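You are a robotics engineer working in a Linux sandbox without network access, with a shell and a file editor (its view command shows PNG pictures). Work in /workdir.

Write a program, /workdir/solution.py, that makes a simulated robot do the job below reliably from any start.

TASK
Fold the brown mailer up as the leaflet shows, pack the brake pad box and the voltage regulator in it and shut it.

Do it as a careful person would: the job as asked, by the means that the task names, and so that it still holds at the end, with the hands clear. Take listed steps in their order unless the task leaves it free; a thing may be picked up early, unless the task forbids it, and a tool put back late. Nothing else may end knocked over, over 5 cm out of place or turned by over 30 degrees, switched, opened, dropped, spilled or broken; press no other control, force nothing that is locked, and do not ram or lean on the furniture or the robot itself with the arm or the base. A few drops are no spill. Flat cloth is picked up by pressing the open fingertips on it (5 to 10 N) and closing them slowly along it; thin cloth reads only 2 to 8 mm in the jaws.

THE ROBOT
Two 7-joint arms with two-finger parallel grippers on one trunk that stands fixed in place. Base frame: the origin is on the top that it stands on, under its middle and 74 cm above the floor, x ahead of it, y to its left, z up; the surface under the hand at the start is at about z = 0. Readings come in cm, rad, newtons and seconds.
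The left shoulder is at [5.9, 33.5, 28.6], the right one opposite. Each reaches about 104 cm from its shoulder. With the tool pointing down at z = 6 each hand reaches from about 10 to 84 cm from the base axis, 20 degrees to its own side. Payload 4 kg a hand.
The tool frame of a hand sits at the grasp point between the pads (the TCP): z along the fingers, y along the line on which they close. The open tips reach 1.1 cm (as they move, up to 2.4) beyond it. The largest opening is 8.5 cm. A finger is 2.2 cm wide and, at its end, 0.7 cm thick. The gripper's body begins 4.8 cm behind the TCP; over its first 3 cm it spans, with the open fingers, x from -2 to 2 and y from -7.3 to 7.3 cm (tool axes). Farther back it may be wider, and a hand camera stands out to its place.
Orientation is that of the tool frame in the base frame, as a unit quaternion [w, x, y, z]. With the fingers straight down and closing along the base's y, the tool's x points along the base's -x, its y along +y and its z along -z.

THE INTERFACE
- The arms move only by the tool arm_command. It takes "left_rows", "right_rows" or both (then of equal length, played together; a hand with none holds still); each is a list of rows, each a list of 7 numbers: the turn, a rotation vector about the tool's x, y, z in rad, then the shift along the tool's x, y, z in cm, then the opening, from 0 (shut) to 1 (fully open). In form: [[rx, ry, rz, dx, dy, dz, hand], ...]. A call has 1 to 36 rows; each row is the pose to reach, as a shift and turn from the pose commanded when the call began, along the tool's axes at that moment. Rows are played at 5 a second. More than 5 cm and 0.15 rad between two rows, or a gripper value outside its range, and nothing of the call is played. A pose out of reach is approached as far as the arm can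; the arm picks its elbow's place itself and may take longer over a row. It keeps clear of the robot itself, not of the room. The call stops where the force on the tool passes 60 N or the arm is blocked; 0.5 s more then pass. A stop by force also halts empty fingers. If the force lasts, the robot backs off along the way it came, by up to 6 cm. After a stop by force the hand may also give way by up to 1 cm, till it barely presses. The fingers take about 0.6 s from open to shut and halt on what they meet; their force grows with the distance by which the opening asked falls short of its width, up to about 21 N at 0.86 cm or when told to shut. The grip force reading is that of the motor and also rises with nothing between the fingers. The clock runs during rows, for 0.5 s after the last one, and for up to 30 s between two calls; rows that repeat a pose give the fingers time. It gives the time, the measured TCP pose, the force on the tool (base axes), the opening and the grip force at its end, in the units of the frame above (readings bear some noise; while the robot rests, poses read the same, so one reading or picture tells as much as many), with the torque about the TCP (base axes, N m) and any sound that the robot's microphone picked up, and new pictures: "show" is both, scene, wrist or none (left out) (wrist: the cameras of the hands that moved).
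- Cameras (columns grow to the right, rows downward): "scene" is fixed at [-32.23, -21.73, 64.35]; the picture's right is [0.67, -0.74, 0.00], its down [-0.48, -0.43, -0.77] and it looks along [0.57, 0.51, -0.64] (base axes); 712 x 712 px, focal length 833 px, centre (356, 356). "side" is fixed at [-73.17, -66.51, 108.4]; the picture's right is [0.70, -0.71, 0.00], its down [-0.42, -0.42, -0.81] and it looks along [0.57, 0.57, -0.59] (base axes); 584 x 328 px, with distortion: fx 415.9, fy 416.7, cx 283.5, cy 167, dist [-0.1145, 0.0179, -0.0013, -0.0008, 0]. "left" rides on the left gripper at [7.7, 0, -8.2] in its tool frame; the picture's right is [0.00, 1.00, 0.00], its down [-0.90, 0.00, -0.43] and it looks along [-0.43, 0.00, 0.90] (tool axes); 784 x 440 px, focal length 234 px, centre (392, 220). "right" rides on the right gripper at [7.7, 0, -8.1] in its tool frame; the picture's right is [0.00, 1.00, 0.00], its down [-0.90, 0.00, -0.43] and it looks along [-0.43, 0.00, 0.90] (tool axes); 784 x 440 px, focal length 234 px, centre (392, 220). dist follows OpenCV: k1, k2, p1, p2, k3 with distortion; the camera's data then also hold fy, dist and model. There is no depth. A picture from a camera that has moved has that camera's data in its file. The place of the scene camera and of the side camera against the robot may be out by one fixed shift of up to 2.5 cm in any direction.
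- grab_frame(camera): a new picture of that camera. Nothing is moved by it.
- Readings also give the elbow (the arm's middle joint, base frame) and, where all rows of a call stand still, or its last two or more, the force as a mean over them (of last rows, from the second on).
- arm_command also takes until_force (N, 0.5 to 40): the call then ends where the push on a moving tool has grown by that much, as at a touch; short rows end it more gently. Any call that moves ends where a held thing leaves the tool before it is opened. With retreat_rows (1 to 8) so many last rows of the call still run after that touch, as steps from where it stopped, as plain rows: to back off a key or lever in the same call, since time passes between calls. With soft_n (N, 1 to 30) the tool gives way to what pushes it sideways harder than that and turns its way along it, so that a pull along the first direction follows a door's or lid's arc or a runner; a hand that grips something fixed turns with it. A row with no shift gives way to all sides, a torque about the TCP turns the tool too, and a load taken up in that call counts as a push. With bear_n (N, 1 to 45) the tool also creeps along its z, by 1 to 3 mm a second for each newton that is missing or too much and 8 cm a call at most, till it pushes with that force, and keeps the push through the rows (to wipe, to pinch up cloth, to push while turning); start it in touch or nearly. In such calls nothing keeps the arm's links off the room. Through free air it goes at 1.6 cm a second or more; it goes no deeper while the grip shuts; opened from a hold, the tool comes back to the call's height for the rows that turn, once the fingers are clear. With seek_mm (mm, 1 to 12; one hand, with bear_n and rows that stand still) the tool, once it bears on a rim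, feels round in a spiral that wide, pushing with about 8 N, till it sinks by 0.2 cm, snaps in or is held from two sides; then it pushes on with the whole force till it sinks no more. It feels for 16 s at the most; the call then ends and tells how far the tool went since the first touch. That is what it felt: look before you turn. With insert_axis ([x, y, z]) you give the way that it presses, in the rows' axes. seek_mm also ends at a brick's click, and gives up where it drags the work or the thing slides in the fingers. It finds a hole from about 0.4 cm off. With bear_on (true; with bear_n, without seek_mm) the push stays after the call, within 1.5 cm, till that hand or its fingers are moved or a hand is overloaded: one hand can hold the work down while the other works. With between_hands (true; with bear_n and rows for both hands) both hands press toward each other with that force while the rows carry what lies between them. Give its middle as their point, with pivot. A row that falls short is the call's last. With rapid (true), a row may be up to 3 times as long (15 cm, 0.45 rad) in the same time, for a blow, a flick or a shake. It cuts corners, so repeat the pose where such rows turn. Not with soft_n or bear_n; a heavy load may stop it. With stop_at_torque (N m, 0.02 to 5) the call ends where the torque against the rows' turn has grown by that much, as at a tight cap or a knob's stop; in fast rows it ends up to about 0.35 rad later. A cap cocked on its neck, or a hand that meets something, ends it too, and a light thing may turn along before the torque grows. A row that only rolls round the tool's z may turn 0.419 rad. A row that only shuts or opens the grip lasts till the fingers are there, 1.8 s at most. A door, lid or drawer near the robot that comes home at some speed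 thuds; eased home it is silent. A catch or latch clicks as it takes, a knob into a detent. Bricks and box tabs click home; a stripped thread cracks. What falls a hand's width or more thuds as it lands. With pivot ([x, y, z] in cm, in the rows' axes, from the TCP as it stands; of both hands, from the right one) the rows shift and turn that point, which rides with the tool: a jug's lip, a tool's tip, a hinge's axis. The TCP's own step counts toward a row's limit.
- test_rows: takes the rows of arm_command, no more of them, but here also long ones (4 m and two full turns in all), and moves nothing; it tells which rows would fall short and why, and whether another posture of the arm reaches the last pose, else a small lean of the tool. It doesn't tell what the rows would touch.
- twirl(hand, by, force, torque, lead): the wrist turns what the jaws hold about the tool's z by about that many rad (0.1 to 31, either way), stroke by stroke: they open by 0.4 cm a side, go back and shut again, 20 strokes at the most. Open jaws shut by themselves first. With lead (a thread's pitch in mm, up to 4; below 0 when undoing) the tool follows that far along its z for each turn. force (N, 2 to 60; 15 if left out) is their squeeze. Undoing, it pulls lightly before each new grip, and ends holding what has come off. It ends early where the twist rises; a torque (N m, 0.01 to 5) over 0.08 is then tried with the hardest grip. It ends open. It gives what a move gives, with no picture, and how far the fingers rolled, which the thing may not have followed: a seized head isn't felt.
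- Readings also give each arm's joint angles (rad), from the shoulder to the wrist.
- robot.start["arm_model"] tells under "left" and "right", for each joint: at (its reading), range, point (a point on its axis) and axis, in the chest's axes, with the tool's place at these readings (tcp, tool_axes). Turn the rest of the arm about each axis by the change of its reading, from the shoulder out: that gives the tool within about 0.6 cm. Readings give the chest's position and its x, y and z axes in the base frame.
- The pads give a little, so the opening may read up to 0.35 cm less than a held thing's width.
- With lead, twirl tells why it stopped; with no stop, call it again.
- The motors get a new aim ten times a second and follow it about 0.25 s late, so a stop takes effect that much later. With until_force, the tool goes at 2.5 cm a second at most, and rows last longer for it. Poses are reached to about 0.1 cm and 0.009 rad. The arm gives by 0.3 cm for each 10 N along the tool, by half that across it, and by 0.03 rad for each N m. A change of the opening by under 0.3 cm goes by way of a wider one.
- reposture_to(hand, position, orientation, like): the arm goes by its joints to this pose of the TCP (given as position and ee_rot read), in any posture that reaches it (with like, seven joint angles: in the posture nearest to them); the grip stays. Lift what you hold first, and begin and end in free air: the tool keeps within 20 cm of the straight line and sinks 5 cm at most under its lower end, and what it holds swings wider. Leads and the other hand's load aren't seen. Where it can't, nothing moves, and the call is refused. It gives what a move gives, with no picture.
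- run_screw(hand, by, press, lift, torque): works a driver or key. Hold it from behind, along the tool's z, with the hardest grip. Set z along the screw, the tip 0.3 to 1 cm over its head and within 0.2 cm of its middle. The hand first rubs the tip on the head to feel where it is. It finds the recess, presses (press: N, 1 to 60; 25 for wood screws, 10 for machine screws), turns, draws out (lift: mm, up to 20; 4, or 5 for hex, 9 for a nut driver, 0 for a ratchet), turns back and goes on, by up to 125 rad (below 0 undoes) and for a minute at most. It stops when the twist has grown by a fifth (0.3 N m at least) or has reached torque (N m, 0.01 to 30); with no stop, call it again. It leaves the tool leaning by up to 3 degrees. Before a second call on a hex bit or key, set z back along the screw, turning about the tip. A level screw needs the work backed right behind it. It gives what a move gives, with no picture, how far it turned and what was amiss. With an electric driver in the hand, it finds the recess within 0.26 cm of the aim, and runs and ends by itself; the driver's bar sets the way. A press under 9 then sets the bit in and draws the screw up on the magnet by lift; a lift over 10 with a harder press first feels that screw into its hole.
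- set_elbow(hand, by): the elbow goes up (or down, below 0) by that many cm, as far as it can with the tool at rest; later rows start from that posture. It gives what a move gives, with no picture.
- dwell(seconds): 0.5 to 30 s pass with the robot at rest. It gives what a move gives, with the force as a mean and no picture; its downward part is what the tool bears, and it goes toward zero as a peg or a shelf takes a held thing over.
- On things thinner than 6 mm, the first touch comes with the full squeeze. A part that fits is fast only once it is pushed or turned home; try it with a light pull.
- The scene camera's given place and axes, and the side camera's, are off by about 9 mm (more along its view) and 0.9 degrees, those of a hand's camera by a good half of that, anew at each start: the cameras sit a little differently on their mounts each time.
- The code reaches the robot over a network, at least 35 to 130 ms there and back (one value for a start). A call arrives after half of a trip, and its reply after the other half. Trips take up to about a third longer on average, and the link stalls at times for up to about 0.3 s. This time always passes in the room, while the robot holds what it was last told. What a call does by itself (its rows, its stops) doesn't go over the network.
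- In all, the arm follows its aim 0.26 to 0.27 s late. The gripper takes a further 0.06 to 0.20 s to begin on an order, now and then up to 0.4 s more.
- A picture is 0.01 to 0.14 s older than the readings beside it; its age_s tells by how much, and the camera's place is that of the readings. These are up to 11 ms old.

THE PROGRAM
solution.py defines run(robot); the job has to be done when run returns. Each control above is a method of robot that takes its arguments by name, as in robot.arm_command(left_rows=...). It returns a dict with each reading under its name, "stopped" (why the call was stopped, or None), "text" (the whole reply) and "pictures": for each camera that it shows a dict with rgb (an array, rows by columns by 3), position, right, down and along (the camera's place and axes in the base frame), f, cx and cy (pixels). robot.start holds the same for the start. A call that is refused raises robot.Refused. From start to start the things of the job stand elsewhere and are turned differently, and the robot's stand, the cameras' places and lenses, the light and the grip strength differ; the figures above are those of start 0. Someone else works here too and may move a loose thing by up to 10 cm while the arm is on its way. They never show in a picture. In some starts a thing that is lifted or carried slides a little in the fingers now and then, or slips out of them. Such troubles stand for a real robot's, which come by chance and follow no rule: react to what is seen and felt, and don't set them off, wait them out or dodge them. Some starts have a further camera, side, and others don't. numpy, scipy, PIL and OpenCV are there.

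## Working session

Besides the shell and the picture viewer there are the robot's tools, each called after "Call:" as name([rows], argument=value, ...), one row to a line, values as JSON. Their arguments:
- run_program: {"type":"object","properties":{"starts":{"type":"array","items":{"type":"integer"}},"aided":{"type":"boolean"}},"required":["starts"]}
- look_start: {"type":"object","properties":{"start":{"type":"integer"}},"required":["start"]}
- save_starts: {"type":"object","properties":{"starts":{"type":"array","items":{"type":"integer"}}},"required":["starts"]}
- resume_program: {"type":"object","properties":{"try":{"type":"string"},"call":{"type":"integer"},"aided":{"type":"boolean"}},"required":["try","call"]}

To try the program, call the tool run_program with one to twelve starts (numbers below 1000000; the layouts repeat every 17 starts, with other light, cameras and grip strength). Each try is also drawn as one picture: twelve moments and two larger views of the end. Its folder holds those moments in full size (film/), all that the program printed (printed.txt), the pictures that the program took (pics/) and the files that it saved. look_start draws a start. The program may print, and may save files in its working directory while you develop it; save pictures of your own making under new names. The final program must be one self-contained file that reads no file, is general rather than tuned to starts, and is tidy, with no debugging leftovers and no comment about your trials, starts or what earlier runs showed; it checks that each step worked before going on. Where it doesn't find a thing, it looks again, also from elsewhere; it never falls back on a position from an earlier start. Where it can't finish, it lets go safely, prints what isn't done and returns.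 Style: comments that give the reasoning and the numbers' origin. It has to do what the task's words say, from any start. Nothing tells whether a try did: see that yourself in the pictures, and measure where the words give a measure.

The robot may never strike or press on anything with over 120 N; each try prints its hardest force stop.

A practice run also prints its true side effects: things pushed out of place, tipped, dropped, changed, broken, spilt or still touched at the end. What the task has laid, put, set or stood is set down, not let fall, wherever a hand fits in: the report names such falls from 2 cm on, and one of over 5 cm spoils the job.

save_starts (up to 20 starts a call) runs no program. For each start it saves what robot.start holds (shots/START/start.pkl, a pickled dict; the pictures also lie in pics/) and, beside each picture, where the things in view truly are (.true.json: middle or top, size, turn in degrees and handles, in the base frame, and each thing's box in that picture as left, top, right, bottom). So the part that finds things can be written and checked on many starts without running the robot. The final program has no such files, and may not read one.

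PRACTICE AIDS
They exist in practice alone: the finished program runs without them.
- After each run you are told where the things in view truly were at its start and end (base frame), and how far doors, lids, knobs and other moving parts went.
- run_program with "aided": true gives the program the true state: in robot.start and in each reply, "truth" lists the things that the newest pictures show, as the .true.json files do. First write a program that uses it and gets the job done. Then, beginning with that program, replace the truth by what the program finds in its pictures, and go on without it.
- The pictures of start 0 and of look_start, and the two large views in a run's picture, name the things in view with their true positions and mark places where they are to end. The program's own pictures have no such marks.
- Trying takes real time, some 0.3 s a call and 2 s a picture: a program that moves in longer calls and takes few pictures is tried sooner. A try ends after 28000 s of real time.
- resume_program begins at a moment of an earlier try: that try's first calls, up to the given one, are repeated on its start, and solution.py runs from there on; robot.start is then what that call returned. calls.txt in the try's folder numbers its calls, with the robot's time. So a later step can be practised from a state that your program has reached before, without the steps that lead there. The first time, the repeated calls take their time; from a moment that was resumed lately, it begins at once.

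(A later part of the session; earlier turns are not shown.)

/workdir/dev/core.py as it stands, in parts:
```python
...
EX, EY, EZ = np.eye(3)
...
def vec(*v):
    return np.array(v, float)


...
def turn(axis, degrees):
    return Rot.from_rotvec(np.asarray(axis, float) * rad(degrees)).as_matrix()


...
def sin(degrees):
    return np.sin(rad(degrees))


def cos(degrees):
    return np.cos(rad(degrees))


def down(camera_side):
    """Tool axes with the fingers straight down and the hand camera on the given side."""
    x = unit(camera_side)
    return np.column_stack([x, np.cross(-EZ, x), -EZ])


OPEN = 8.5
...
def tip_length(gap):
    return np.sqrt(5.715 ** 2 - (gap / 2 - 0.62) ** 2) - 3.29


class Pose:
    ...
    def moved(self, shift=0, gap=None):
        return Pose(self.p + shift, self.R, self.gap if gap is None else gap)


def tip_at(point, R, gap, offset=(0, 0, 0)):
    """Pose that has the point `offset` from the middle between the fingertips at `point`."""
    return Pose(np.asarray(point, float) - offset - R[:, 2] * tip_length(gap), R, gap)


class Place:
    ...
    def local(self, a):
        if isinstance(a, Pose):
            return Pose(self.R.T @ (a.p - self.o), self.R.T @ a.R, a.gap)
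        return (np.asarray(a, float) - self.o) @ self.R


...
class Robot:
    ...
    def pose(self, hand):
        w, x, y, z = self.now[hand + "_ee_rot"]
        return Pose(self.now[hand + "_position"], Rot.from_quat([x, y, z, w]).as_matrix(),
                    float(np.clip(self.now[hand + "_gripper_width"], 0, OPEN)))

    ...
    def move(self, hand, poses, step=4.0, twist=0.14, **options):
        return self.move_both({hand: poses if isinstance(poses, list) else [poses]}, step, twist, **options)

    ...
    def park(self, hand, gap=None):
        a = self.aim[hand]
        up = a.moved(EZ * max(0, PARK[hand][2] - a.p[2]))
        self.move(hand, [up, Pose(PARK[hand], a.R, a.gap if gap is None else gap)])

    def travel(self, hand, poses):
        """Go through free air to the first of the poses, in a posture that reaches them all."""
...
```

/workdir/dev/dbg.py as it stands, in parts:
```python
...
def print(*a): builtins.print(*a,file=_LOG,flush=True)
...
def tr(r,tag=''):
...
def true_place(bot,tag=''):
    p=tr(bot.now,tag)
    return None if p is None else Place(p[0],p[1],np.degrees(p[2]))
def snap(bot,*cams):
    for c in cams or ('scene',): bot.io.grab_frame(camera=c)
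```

Call:
run_program(starts=[6], aided=true)

```text
start 6: the program ran to its end; ended at 68 s after 29 calls; force stops 0; side effects: returns is still touched; returns back is still touched; picture: runs/010_start6/film.png
truly, at the start (base frame, cm): brown mailer middle [12.8, 15.7, 0.2], turned -85.0 degrees; brake pad box middle [31.0, -2.2, 0.9], turned -40.0 degrees; brown mailer inside top [13.2, 15.7, 0.3], turned -85.0 degrees; voltage regulator middle [18.7, 42.0, 0.9], turned 27.0 degrees; mailer leaflet middle [51.2, 18.5, 13.3], turned -87.0 degrees; brown mailer right lid wing middle [30.0, 7.0, 0.2], turned to 0.0 degrees (shut 90.0, open 0.0); brown mailer tuck flap middle [37.0, 17.6, 0.2], turned to -0.0 degrees (shut 90.0, open 0.0); brown mailer lid middle [29.2, 17.0, 0.2], turned to -0.0 degrees (shut 90.0, open 0.0); brown mailer right back ear middle [21.8, 5.6, 0.2], turned to 0.0 degrees (shut 90.0, open 0.0); brown mailer back wall middle [21.1, 16.4, 0.2], turned to -0.0 degrees (shut 90.0, open 0.0); red plug middle [23.2, -11.4, 0.7], turned -90.0 degrees; brown mailer left lid wing middle [28.4, 27.0, 0.2], turned to 0.0 degrees (shut 90.0, open 0.0); brown mailer right outer wall middle [13.8, 3.7, 0.2], turned to -0.0 degrees (shut 90.0, open 0.0); brown mailer right wall top middle [14.1, 0.3, 0.2], turned to -0.0 degrees (shut 90.0, open 0.0); brown mailer right inner wall middle [14.3, -3.1, 0.2], turned to -0.0 degrees (shut 90.0, open 0.0); red plug middle [23.2, -16.6, 0.7], turned -90.0 degrees
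truly, at the end (base frame, cm): brown mailer middle [10.8, 17.1, 0.2], turned -83.0 degrees; brake pad box middle [31.0, -2.2, 0.9], turned -40.0 degrees; brown mailer inside top [11.2, 17.2, 0.3], turned -83.0 degrees; voltage regulator middle [18.7, 42.0, 0.9], turned 27.0 degrees; brown mailer back wall middle [19.0, 18.2, 0.2], turned to 0.0 degrees (shut 90.0, open 0.0); brown mailer right back ear middle [20.2, 7.5, 0.2], turned to 1.2 degrees (shut 90.0, open 0.0); brown mailer right outer wall middle [12.2, 5.2, 0.2], turned to 0.4 degrees (shut 90.0, open 0.0); brown mailer lid middle [27.1, 19.2, 0.2], turned to -0.0 degrees (shut 90.0, open 0.0); brown mailer left back ear middle [17.5, 28.8, 0.2], turned to 0.8 degrees (shut 90.0, open 0.0); brown mailer front wall middle [2.6, 16.1, 0.2], turned to 0.3 degrees (shut 90.0, open 0.0); brown mailer left outer wall middle [9.3, 29.0, 0.2], turned to 0.6 degrees (shut 90.0, open 0.0); brown mailer right lid wing middle [28.3, 9.2, 0.2], turned to 0.4 degrees (shut 90.0, open 0.0); brown mailer right wall top middle [12.7, 1.8, 0.2], turned to 0.0 degrees (shut 90.0, open 0.0); brown mailer right front ear middle [4.0, 5.5, 0.2], turned to 0.5 degrees (shut 90.0, open 0.0); brown mailer left lid wing middle [25.8, 29.1, 0.2], turned to 0.5 degrees (shut 90.0, open 0.0); brown mailer left wall top middle [8.9, 32.5, 0.2], turned to -0.2 degrees (shut 90.0, open 0.0)
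truly, parts that move: brown mailer right lid wing turns from 90 (shut) to 0 (open) degrees: 0 at the start, 0 to 0.5 on the way, 0.4 at the end; brown mailer tuck flap turns from 90 (shut) to 0 (open) degrees: -0 at the start, -0 to -0 on the way, -0 at the end; brown mailer lid turns from 90 (shut) to 0 (open) degrees: -0 at the start, -0.1 to -0 on the way, -0 at the end; brown mailer right back ear turns from 90 (shut) to 0 (open) degrees: 0 at the start, 0 to 1.4 on the way, 1.2 at the end; brown mailer back wall turns from 90 (shut) to 0 (open) degrees: -0 at the start, -0 to 0.2 on the way, 0 at the end; brown mailer left lid wing turns from 90 (shut) to 0 (open) degrees: 0 at the start, 0 to 0.5 on the way, 0.5 at the end; brown mailer right outer wall turns from 90 (shut) to 0 (open) degrees: -0 at the start, -0 to 0.9 on the way, 0.4 at the end; brown mailer right wall top turns from 90 (shut) to 0 (open) degrees: -0 at the start, -0.2 to -0 on the way, 0 at the end
```

```bash
/workdir/dev/L | grep RES
```

```text
RES 8 0.5 [-4. -0. -0.] 0 [-2.9 0.1 0. ] 0.0 [2.8, -0.4, 7.8]
RES 8 0.5 [4. 0. 0.] 0 [2.7 0.2 0. ] -0.1 [-3.1, -0.4, 6.5]
RES 8 0.5 [0. 0. 0.] -15 [0.1 0. 0. ] -0.2 [-0.3, 0.7, 8.0]
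RES 8 0.5 [0. 0. 0.] 15 [0. 0. 0.] 0.0 [1.5, -0.6, 8.0]
RES 20 0.5 [-4. -0. -0.] 0 [-3.4 0.3 0. ] 0.3 [6.5, -0.6, 18.0]
RES 20 0.5 [4. 0. 0.] 0 [2.7 0.3 0. ] 1.3 [-6.6, -1.1, 19.1]
RES 20 0.5 [0. 0. 0.] -15 [0. 0. 0.] 0.0 [0.1, -1.1, 19.4]
RES 20 0.5 [0. 0. 0.] 15 [0. 0. 0.] 0.0 [-1.1, -0.8, 18.7]
RES 20 0.15 [-4. -0. -0.] 0 [-3. 0.1 0. ] -0.5 [8.6, 0.7, 20.1]
RES 20 0.15 [4. 0. 0.] 0 [2.5 0.1 0. ] 1.7 [-8.5, -1.5, 21.0]
RES 20 0.15 [0. 0. 0.] -15 [0. 0. 0.] -0.7 [0.0, -2.1, 19.3]
RES 20 0.15 [0. 0. 0.] 15 [0. 0. 0.] 0.0 [-1.0, -1.5, 18.0]
RES 35 0.5 [-4. -0. -0.] 0 [-2.2 0.3 0. ] -0.2 [13.6, -1.6, 32.6]
RES 35 0.5 [4. 0. 0.] 0 [1.6 0.1 0. ] 1.4 [-12.9, -2.9, 33.5]
RES 35 0.5 [0. 0. 0.] -15 [0.1 0.1 0. ] -0.0 [-4.4, -6.4, 31.5]
RES 35 0.5 [0. 0. 0.] 15 [0. 0. 0.] 0.0 [-6.6, -3.3, 34.4]
RES 20 1.5 [-4. -0. -0.] 0 [-2.5 -0.1 0. ] -0.8 [10.5, -0.4, 26.5]
RES 20 1.5 [4. 0. 0.] 0 [ 2.1 -0.1 0. ] 1.2 [-11.1, -2.3, 27.2]
RES 20 1.5 [0. 0. 0.] -15 [0.2 0. 0. ] -0.9 [-1.4, 0.4, 19.0]
RES 20 1.5 [0. 0. 0.] 15 [0. 0. 0.] 0.2 [-4.7, 1.0, 20.9]
```

```bash
cd /workdir/runs/009_start6; ls film; sed -n 8,14p calls.txt; cd /workdir/dev; cat > m2.py <<'E'
def run(robot):
    bot=Robot(robot)
    box=true_place(bot); snap(bot,'scene','right','left')
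    print(robot.dwell(seconds=2)['text'])
E
./B m2.py
```

```text
00_0s.png
01_13s.png
02_27s.png
03_34s.png
04_45s.png
05_56s.png
06_71s.png
07_77s.png
08_85s.png
09_90s.png
10_99s.png
11_99s.png
8 23.4 s reposture_to
9 27.4 s arm_command
10 28.8 s arm_command
11 31.3 s arm_command
12 34.3 s arm_command
13 36.1 s arm_command
14 38.1 s arm_command
```

Call:
resume_program(try="009_start6", call=12, aided=true)

```text
start 6: the program ran to its end; ended at 37 s after 4 calls; force stops 0; side effects: returns front is still touched; returns left front ear is still touched; returns lid is still touched; picture: runs/011_start6/film.png
truly, at the start (base frame, cm): brown mailer middle [12.8, 15.7, 0.2], turned -85.0 degrees; brake pad box middle [31.0, -2.2, 0.9], turned -40.0 degrees; brown mailer inside top [13.2, 15.7, 0.3], turned -85.0 degrees; voltage regulator middle [18.7, 42.0, 0.9], turned 27.0 degrees; mailer leaflet middle [51.2, 18.5, 13.3], turned -87.0 degrees; brown mailer right lid wing middle [30.0, 7.0, 0.2], turned to 0.0 degrees (shut 90.0, open 0.0); brown mailer tuck flap middle [37.0, 17.6, 0.2], turned to -0.0 degrees (shut 90.0, open 0.0); brown mailer lid middle [29.2, 17.0, 0.2], turned to -0.0 degrees (shut 90.0, open 0.0); brown mailer right back ear middle [21.8, 5.6, 0.2], turned to 0.0 degrees (shut 90.0, open 0.0); brown mailer back wall middle [21.1, 16.4, 0.2], turned to -0.0 degrees (shut 90.0, open 0.0); red plug middle [23.2, -11.4, 0.7], turned -90.0 degrees; brown mailer left lid wing middle [28.4, 27.0, 0.2], turned to 0.0 degrees (shut 90.0, open 0.0); brown mailer right outer wall middle [13.8, 3.7, 0.2], turned to -0.0 degrees (shut 90.0, open 0.0); brown mailer right wall top middle [14.1, 0.3, 0.2], turned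 to -0.0 degrees (shut 90.0, open 0.0); brown mailer right inner wall middle [14.3, -3.1, 0.2], turned to -0.0 degrees (shut 90.0, open 0.0); red plug middle [23.2, -16.6, 0.7], turned -90.0 degrees
truly, at the end (base frame, cm): brown mailer middle [13.3, 15.8, 1.3], turned -86.0 degrees; brake pad box middle [31.0, -2.2, 0.9], turned -40.0 degrees; voltage regulator middle [18.7, 42.0, 0.9], turned 27.0 degrees; brown mailer lid middle [29.6, 17.0, 0.1], turned to 0.3 degrees (shut 90.0, open 0.0); brown mailer front wall middle [5.4, 15.2, 3.6], turned to 11.9 degrees (shut 90.0, open 0.0); brown mailer back wall middle [21.5, 16.4, 0.2], turned to 11.8 degrees (shut 90.0, open 0.0); brown mailer left front ear middle [4.7, 26.0, 3.5], turned to -0.8 degrees (shut 90.0, open 0.0); brown mailer tuck flap middle [37.3, 17.5, 0.2], turned to 0.1 degrees (shut 90.0, open 0.0); brown mailer right lid wing middle [30.3, 7.0, 0.2], turned to 0.2 degrees (shut 90.0, open 0.0); brown mailer left lid wing middle [28.8, 27.0, 0.2], turned to 0.2 degrees (shut 90.0, open 0.0); brown mailer right back ear middle [22.1, 5.7, 0.2], turned to 0.1 degrees (shut 90.0, open 0.0); brown mailer left back ear middle [20.5, 27.1, 0.2], turned to 0.1 degrees (shut 90.0, open 0.0); brown mailer right front ear middle [6.2, 4.5, 3.3], turned to -6.1 degrees (shut 90.0, open 0.0); brown mailer left outer wall middle [12.4, 27.8, 1.3], turned to 0.0 degrees (shut 90.0, open 0.0); brown mailer right outer wall middle [14.2, 3.8, 1.3], turned to 0.0 degrees (shut 90.0, open 0.0); brown mailer left wall top middle [12.2, 31.2, 1.3], turned to -0.0 degrees (shut 90.0, open 0.0)
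truly, parts that move: brown mailer right lid wing turns from 90 (shut) to 0 (open) degrees: 0 at the start, 0 to 0.2 on the way, 0.2 at the end; brown mailer tuck flap turns from 90 (shut) to 0 (open) degrees: -0 at the start, -0 to 0.1 on the way, 0.1 at the end; brown mailer lid turns from 90 (shut) to 0 (open) degrees: -0 at the start, -0 to 0.3 on the way, 0.3 at the end; brown mailer right back ear turns from 90 (shut) to 0 (open) degrees: 0 at the start, 0 to 0.1 on the way, 0.1 at the end; brown mailer back wall turns from 90 (shut) to 0 (open) degrees: -0 at the start, -0 to 11.8 on the way, 11.8 at the end; brown mailer left lid wing turns from 90 (shut) to 0 (open) degrees: 0 at the start, 0 to 0.2 on the way, 0.2 at the end; brown mailer right outer wall turns from 90 (shut) to 0 (open) degrees: -0 at the start, -0 to -0 on the way, 0 at the end; brown mailer right wall top turns from 90 (shut) to 0 (open) degrees: -0 at the start, -0 to -0 on the way, -0 at the end
```

```bash
cd /workdir/dev
cat > steps.py <<'E'
CARD = 0.3
HALF_X, HALF_Y = 5.15, 8.82
WALL = 6.3
LID = 9.96
TUCK = 5.65
MID = CARD / 2


def press(bot, hand, pose, force=20):
    bot.travel(hand, [pose.moved(3 * EZ), pose])
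    bot.move(hand, pose.moved(0.4 * EZ), 1.5)
    bot.move(hand, [pose.moved(0.3 * EZ)] * 8, bear_n=force, bear_on=True, insert_axis=(pose.R.T @ -EZ).tolist())
    bot.aim[hand] = bot.pose(hand).moved(gap=pose.gap)


class Crease:
    """Poses of a gripper that straddles a flap; the crease runs through `hinge`, the flat flap lies toward `out`."""

    def __init__(self, hinge, out, camera):
        self.hinge, self.out = np.asarray(hinge, float), out
        self.axis = np.cross(out, EZ)
        self.R = down(camera)

    def way(self, angle):
        return cos(angle) * self.out + sin(angle) * EZ

    def tool(self, slope):
        return turn(self.axis, slope - 90) @ self.R

    def push(self, angle, r, gap=5.0, slope=84, lift=0.0):
        point = self.hinge + r * self.way(angle) + MID * self.way(angle - 90) + lift * EZ
        return tip_at(point, self.tool(slope), gap, gap / 2 * self.way(slope - 90))

    def pinch(self, slope, r, gap=0.0, hinge=None):
        hinge = self.hinge if hinge is None else hinge
        return tip_at(hinge + r * self.way(slope), self.tool(slope), 0).moved(gap=gap)


def raise_flap(bot, box, hand, c, length, later=()):
    start = c.push(0, length + 0.9, lift=0.08)
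    bot.travel(hand, box([start.moved(2.5 * EZ), start, c.push(90, length)] + list(later)))
    bot.move(hand, box(start.moved(0.5 * EZ)), 1)
    bot.move(hand, box(start.moved(-0.5 * EZ)), 0.1, until_force=3)
    z = (bot.aim[hand].p - box(start).p)[2] + 0.08 + 0.02
    bot.move(hand, box([c.push(0, length + 0.8, lift=z), c.push(0, length - 1.2, lift=z)]), 0.15, until_force=4)
    r = length + (box.local(bot.aim[hand]).p - c.push(0, length).p) @ c.out
    print('edge', round(r - length, 2), 'z', round(z, 2))
    r -= 0.35
    bot.move(hand, box([c.push(a, r, lift=z) for a in (0, 0, 3, 6, 10, 15, 20, 26, 32, 38, 44, 50)]
                       + [c.push(60, r - 0.2), c.push(70, r - 0.6), c.push(84, length - 1.5)]), 1)
    tr(bot.now, 'raised')


def overbend(bot, box, hand, c, r, peak):
    bot.move(hand, box([c.push(a, r) for a in np.linspace(90, peak, 9)] + [c.push(peak, r)] * 2), 1)
    tr(bot.now, peak)
    bot.move(hand, box([c.push(a, r) for a in np.linspace(peak, 70, 7)]), 1.5)
    tr(bot.now, 'rest')


def shut(bot, hand, pose):
    """Shut the fingers on card at `pose`."""
    bot.move(hand, [pose.moved(gap=bot.aim[hand].gap), pose.moved(gap=0.8)] + [pose.moved(gap=0)] * 3, 0.8)


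def wall_grip(y, camera, gap=0.0, angle=87):
    return Crease([-HALF_X, y, MID], -EX, camera * EY).pinch(angle, 3.8, gap)


def grip(bot, hand, pose, later=(), gap=4.5):
    g = pose.moved(gap=gap)
    bot.travel(hand, [g.moved(-5 * g.R[:, 2]), g] + list(later))
    shut(bot, hand, pose)


def let_go(bot, hand, gap=4.0):
    a = bot.aim[hand].moved(gap=gap)
    bot.move(hand, [a, a, a, a.moved(-5 * a.R[:, 2])], 1.5)
    bot.park(hand)


def slide(bot, box, hand, to):
    bot.move(hand, to(box.local(bot.aim[hand])), 1.0, 0.06)


def tuck_crease(camera=1):
    return Crease([HALF_X + WALL + LID, 0, MID], EX, camera * EY)


def tuck_flap(bot, box, hand):
    c = tuck_crease()
    raise_flap(bot, box, hand, c, TUCK, [c.push(170, 4)])
    overbend(bot, box, hand, c, 4.0, 174)
    shut(bot, hand, box(c.pinch(95, 3.2)))


def front_wall(bot, box, hand, y=2.5, camera=1):
    c = Crease([-HALF_X, y, MID], -EX, camera * EY)
    raise_flap(bot, box, hand, c, WALL, [c.push(150, 4.8)])
    overbend(bot, box, hand, c, 4.8, 152)
    bot.park(hand)


def held(back, lid, slope, camera=1):
    c = tuck_crease(camera)
    return c.pinch(slope, 3.2, hinge=vec(HALF_X, 0, MID) + WALL * c.way(back) + LID * c.way(back + lid))


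def back_wall(bot, box, hand):
    path = [(20, -15, 85), (40, -30, 75), (60, -45, 70), (80, -55, 70), (100, -60, 80), (120, -65, 90), (140, -68, 100), (150, -70, 105), (158, -70, 110),
            (140, -62, 110), (120, -52, 115), (100, -42, 120), (85, -38, 125)]
    grip(bot, hand, box(held(0, 0, 95)), box([held(*a) for a in path]))
    for a in path:
        bot.move(hand, box(held(*a)), 1)
        tr(bot.now, a)
    let_go(bot, hand, 7)


def item_pose(x, y, yaw, z=0.35, gap=OPEN):
    return Pose([x, y, z + tip_length(4.5)], down([cos(yaw), sin(yaw), 0]), gap)


def carry(bot, hand, a, b):
    bot.travel(hand, [a.moved(4 * EZ), a, b])
    bot.move(hand, [a] + [a.moved(gap=0)] * 3, 1.5)
    b = b.moved(gap=0)
    bot.move(hand, [a.moved(8 * EZ, 0), b.moved(8 * EZ), b.moved(EZ), b.moved(.05 * EZ)], 2.5)
    let_go(bot, hand, 7)
E
cat >> dbg.py <<'E'
def true_item(bot,name,near):
    for src in (bot.now,bot.io.start):
        for t in src.get('truth',[]):
            if t['name']==name: return t['centre'][0],t['centre'][1],near+(t['yaw']-near+90)%180-90
E
cat > m1.py <<'E'
def run(robot):
    bot=Robot(robot)
    box=true_place(bot)
    carry(bot,'right',item_pose(*true_item(bot,'brake pad box',120)),item_pose(35,-18,90))
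    carry(bot,'left',item_pose(*true_item(bot,'voltage regulator',60)),item_pose(32,46,0))
    press(bot,'right',box(tip_at([2,0,CARD],down(-EX),OPEN)))
    tuck_flap(bot,box,'left'); box=true_place(bot)
    bot.park('right')
    slide(bot,box,'left',Place(15.5,13,8)); box=true_place(bot)
    let_go(bot,'left')
    press(bot,'left',box(tip_at([15,0,CARD],turn(EY,8)@down(EX),OPEN)))
    front_wall(bot,box,'right'); snap(bot)
    bot.park('left'); box=true_place(bot)
    press(bot,'right',box(tip_at([0,-19,CARD],turn(EX,12)@down(-EY),7)))
    back_wall(bot,box,'left')
    bot.park('right'); box=true_place(bot); snap(bot)
E
./B m1.py
```

```text
(no output)
```

Call:
run_program(starts=[7], aided=true)

```text
start 7: the program ran to its end; ended at 225 s after 76 calls; force stops 0; side effects: none; picture: runs/012_start7/film.png
truly, at the start (base frame, cm): brown mailer middle [9.0, 14.6, 0.2], turned -91.0 degrees; brake pad box middle [27.0, -3.2, 0.9], turned -22.0 degrees; brown mailer inside top [9.4, 14.6, 0.3], turned -91.0 degrees; voltage regulator middle [26.6, 44.3, 0.9], turned 151.0 degrees; mailer leaflet middle [50.0, 21.8, 13.3], turned -89.0 degrees; brown mailer tuck flap middle [33.2, 14.2, 0.2], turned to -0.0 degrees (shut 90.0, open 0.0); brown mailer right lid wing middle [25.3, 4.3, 0.2], turned to 0.0 degrees (shut 90.0, open 0.0); brown mailer lid middle [25.5, 14.3, 0.2], turned to -0.0 degrees (shut 90.0, open 0.0); brown mailer left lid wing middle [25.6, 24.3, 0.2], turned to 0.0 degrees (shut 90.0, open 0.0); brown mailer back wall middle [17.3, 14.5, 0.2], turned to -0.0 degrees (shut 90.0, open 0.0); brown mailer right back ear middle [17.0, 3.7, 0.2], turned to 0.0 degrees (shut 90.0, open 0.0); red plug middle [23.2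, -11.4, 0.7], turned -90.0 degrees; brown mailer left back ear middle [17.4, 25.2, 0.2], turned to 0.0 degrees (shut 90.0, open 0.0); red plug middle [23.2, -16.6, 0.7], turned -90.0 degrees; blue plug middle [23.2, -19.9, 0.7], turned -90.0 degrees
truly, at the end (base frame, cm): brown mailer middle [7.5, 14.8, 0.4], turned -92.0 degrees; brake pad box middle [35.0, -18.1, 0.9], turned -90.0 degrees; brown mailer inside top [7.9, 14.8, 0.5], turned -92.0 degrees; voltage regulator middle [32.0, 46.0, 0.9], turned 180.0 degrees; red plug middle [23.2, -11.4, 0.7], turned -90.0 degrees; red plug middle [23.2, -16.6, 0.7], turned -90.0 degrees; brown mailer left back ear middle [16.0, 25.3, 0.2], turned to 0.2 degrees (shut 90.0, open 0.0); brown mailer back wall middle [15.8, 14.5, 0.2], turned to 0.6 degrees (shut 90.0, open 0.0); brown mailer left lid wing middle [24.3, 24.2, 0.2], turned to 0.2 degrees (shut 90.0, open 0.0); blue plug middle [23.2, -19.9, 0.7], turned -90.0 degrees; brown mailer lid middle [24.0, 14.2, 0.2], turned to 0.8 degrees (shut 90.0, open 0.0); brown mailer left outer wall middle [7.9, 26.8, 0.4], turned to 0.4 degrees (shut 90.0, open 0.0); blue plug middle [23.2, -25.1, 0.7], turned -90.0 degrees; brown mailer tuck flap middle [31.7, 14.0, 0.2], turned to 0.9 degrees (shut 90.0, open 0.0); brown mailer left inner wall middle [8.2, 33.7, 0.4], turned to -0.1 degrees (shut 90.0, open 0.0); brown mailer right back ear middle [15.3, 3.8, 0.2], turned to 0.1 degrees (shut 90.0, open 0.0)
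truly, parts that move: brown mailer tuck flap turns from 90 (shut) to 0 (open) degrees: -0 at the start, -0 to 0.9 on the way, 0.9 at the end; brown mailer right lid wing turns from 90 (shut) to 0 (open) degrees: 0 at the start, 0 to 0.2 on the way, 0.2 at the end; brown mailer lid turns from 90 (shut) to 0 (open) degrees: -0 at the start, -0.2 to 0.8 on the way, 0.8 at the end; brown mailer left lid wing turns from 90 (shut) to 0 (open) degrees: 0 at the start, 0 to 0.2 on the way, 0.2 at the end; brown mailer back wall turns from 90 (shut) to 0 (open) degrees: -0 at the start, -0 to 0.6 on the way, 0.6 at the end; brown mailer right back ear turns from 90 (shut) to 0 (open) degrees: 0 at the start, 0 to 0.1 on the way, 0.1 at the end; brown mailer left back ear turns from 90 (shut) to 0 (open) degrees: 0 at the start, 0 to 0.2 on the way, 0.2 at the end; brown mailer right inner wall turns from 90 (shut) to 0 (open) degrees: -0 at the start, -0 to -0 on the way, -0 at the end
```

```bash
/workdir/dev/L | grep -v "^ go"
```

```text
012_start7
TR 0.0 ([9.0, 14.6, 0.2], -1.0, 0)
travel right room 0.82 [ 0.7 0.1 0. 2. -0. 1.1 2. ] [ 0.6 0.6 0.2 2.3 -0.3 0.3 1.4]
travel left room 0.04 [-1.4 1. -1.9 2. -2.2 -1.7 3. ] [-1.1 0.8 -0.8 2.3 -1.9 -0.6 2.4]
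travel right room 0.64 [ 0.7 0.1 0. 2. -0. 1.1 2.4] [ 1.4 0.8 -0. 1.7 0. 0.6 1.6]
travel left room 0.46 [-0.4 0.2 0.1 1.9 0. 1.2 -1.1] [ 0.6 0.5 -0.1 2.4 -0.1 0.3 -2.2]
edge 0.0 z 0.08
TR raised 93.1 ([7.2, 14.8, 0.2], -1.6, 0) F=1 T=1 lO=1
TR 174 96.0 ([7.3, 14.8, 0.2], -1.6, 0) F=1 T=1 lO=1
TR rest 98.1 ([7.3, 14.8, 0.2], -1.6, 0) F=1 T=1 lO=1
TR 101.6 ([7.3, 14.8, 0.2], -1.6, 0) T=1 lO=1
TR 107.9 ([7.3, 14.8, 0.2], -2.1, 0) T=1
travel left room 0.39 [-0.3 0.2 0.2 1.9 0. 1.2 0.5] [ 0.6 0.6 -0.1 2.4 -0. 0.2 -0.7]
travel right room 0.75 [0.9 0.1 0.1 2. 0.1 1. 0.7] [ 1.6 0.8 -0. 1.6 0.2 0.8 -0.2]
edge -0.09 z 0.05
TR raised 152.2 ([7.6, 14.8, 0.4], -2.0, 1) F=2 B=1 L=1 T=1
TR 152 155.0 ([7.6, 14.8, 0.4], -2.0, 1) F=2 B=1 L=1 T=1
TR rest 157.1 ([7.6, 14.8, 0.4], -2.0, 1) F=2 B=1 L=1 T=1
TR 163.0 ([7.5, 14.8, 0.4], -2.0, 1) F=2 B=1 L=1
travel right room -3.23 [ 0.7 0. 0.1 2.1 -0.2 0.9 -2. ] [ 1.4 0.6 -0.2 2.5 -0.4 -0.3 -2.7]
travel left room -5.01 [-0.6 0.1 -0.1 2. -0. 1. -1. ] [-0.1 -0.8 -1.3 2.5 -0.3 0.6 -2.4]
TR (20, -15, 85) 198.4 ([7.5, 14.8, 0.4], -2.1, 1) B=1 L=1 T=1
TR (40, -30, 75) 199.7 ([7.5, 14.8, 0.4], -2.1, 1) B=1 L=1 T=1
TR (60, -45, 70) 201.0 ([7.5, 14.8, 0.4], -2.1, 1) B=1 L=1 T=1
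TR (80, -55, 70) 202.5 ([7.5, 14.8, 0.4], -2.1, 1) B=1 L=1 T=1
TR (100, -60, 80) 204.3 ([7.5, 14.8, 0.4], -2.1, 1) B=1 L=1
TR (120, -65, 90) 206.2 ([7.5, 14.8, 0.4], -2.1, 1) F=2 B=1 L=1
TR (140, -68, 100) 208.1 ([7.5, 14.8, 0.4], -2.0, 1) F=2 B=1
TR (150, -70, 105) 209.4 ([7.5, 14.8, 0.4], -2.0, 1) F=2 B=1
TR (158, -70, 110) 210.8 ([7.5, 14.8, 0.4], -2.1, 1) F=2 B=1
TR (140, -62, 110) 212.3 ([7.5, 14.8, 0.4], -2.0, 1) F=2 B=1
TR (120, -52, 115) 213.6 ([7.5, 14.8, 0.4], -2.1, 1) F=2 B=1
TR (100, -42, 120) 215.1 ([7.5, 14.8, 0.4], -2.1, 1) F=2 B=1 L=1
TR (85, -38, 125) 216.6 ([7.5, 14.8, 0.4], -2.1, 1) B=1 L=1
TR 224.4 ([7.5, 14.8, 0.4], -1.9, 1) B=1 L=1 T=1
```

```bash
/workdir/dev/L | awk '/travel right room 0.64/,/TR 174/' | sed -E 's/ q \[[^]]*\]//; s/stopped in.*/STOP/'
```

```text
travel right room 0.64 [ 0.7 0.1 0. 2. -0. 1.1 2.4] [ 1.4 0.8 -0. 1.7 0. 0.6 1.6]
 go r 58.8 [ 30. -12. 24.] err [ 0. -0.02 0.01] 0.006 F [0.5, 0.4, -0.5] w 8.52 other [-0. 0.1 0. ] [-1. 1. -0.] 
 go r 62.3 [10.9 14.6 4.3] err [-0.13 0.02 -0.13] 0.004 F [-0.4, 0.1, -0.9] w 8.52 other [-0. 0.1 0. ] [ 0. 0. -1.] 
 go r 63.4 [11. 14.6 1.8] err [-0.02 -0.01 -0.05] 0.004 F [0.8, 0.6, -0.1] w 8.52 other [-0. 0.1 0. ] [-0. 0. -0.] 
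 go r 65.7 [11. 14.6 1.3] err [-0.03 0.02 -0.4 ] 0.004 F [-1.8, -5.5, 20.3] w 8.57 other [-0. 0.1 0. ] [-0. -0. 0.] 
 go l 66.9 [34. 48.1 24. ] err [-0.05 0.08 0.04] 0.006 F [1.1, 0.4, 0.4] w 4.94 other [0. 0. 0.] [-2. -6. 21.] 
travel left room 0.46 [-0.4 0.2 0.1 1.9 0. 1.2 -1.1] [ 0.6 0.5 -0.1 2.4 -0.1 0.3 -2.2]
 go l 79.8 [34. 48. 24.] err [-0.01 -0.02 -0.03] 0.005 F [-0.2, -0.9, 0.8] w 4.94 other [ 0. 0.1 -0. ] [-2. -4. 19.] 
 go l 83.4 [34.5 14.1 4.9] err [-0.18 -0.03 -0.03] 0.003 F [-0.5, 0.5, -0.1] w 4.94 other [0. 0.1 0. ] [-0. -4. 20.] 
 go l 84.5 [34.6 14. 2.9] err [-0.1 -0.12 -0.02] 0.005 F [-0.3, -0.6, 0.6] w 4.94 other [0. 0.1 0. ] [-0. -4. 20.] 
 go l 86.6 [34.8 14.1 2.4] err [ 0.07 -0.04 0.46] 0.005 F [-0.7, -0.6, 0.2] w 4.94 other [0. 0.1 0. ] [-1. -3. 20.] STOP
 go l 89.2 [33.8 14.2 2.4] err [ 1.21 0.03 -0.01] 0.005 F [1.6, 0.4, 0.1] w 5.01 other [0. 0.1 0. ] [-1. -4. 20.] STOP
edge 0.0 z 0.08
 go l 93.1 [28.6 14.2 6.5] err [-0.08 -0.04 -0.08] 0.005 F [0.4, -0.5, 0.7] w 5.01 other [-0.1 0.2 -0.1] [-4. -2. 20.] 
TR raised 93.1 ([7.2, 14.8, 0.2], -1.6, 0) F=1 T=1 lO=1
 go l 96.0 [24.1 14.3 3. ] err [-0.11 -0. -0.06] 0.003 F [-0.4, -0.1, 0.4] w 5.01 other [-0.1 0.3 -0.1] [-3. -2. 21.] 
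TR 174 96.0 ([7.3, 14.8, 0.2], -1.6, 0) F=1 T=1 lO=1
```

```bash
cd /workdir/dev; grep -n " 89.2" ../runs/012_start7/calls.txt; cat >> dbg.py <<'E'
def slow(bot,hand,poses,step=1):
    for i,p in enumerate(poses):
        bot.move(hand,p,step); tr(bot.now,f"{i} F{np.round(bot.now[hand+'_ft_force'],1)}")
E
cat > m2.py <<'E'
def run(robot):
    bot=Robot(robot); bot.aim['left'].gap=5
    box=Place(9.0,14.6,-1.0); c=tuck_crease(); tr(bot.now)
    r=TUCK-.35
    slow(bot,'left',box([c.push(a, r, lift=.08) for a in (0, 3, 6, 10, 15, 20, 26, 32)]))
    snap(bot,'scene','left')
    slow(bot,'left',box([c.push(a, r, lift=.08) for a in (38,44,50)]))
E
./B m2.py
```

```text
25:25 89.2 s arm_command
```

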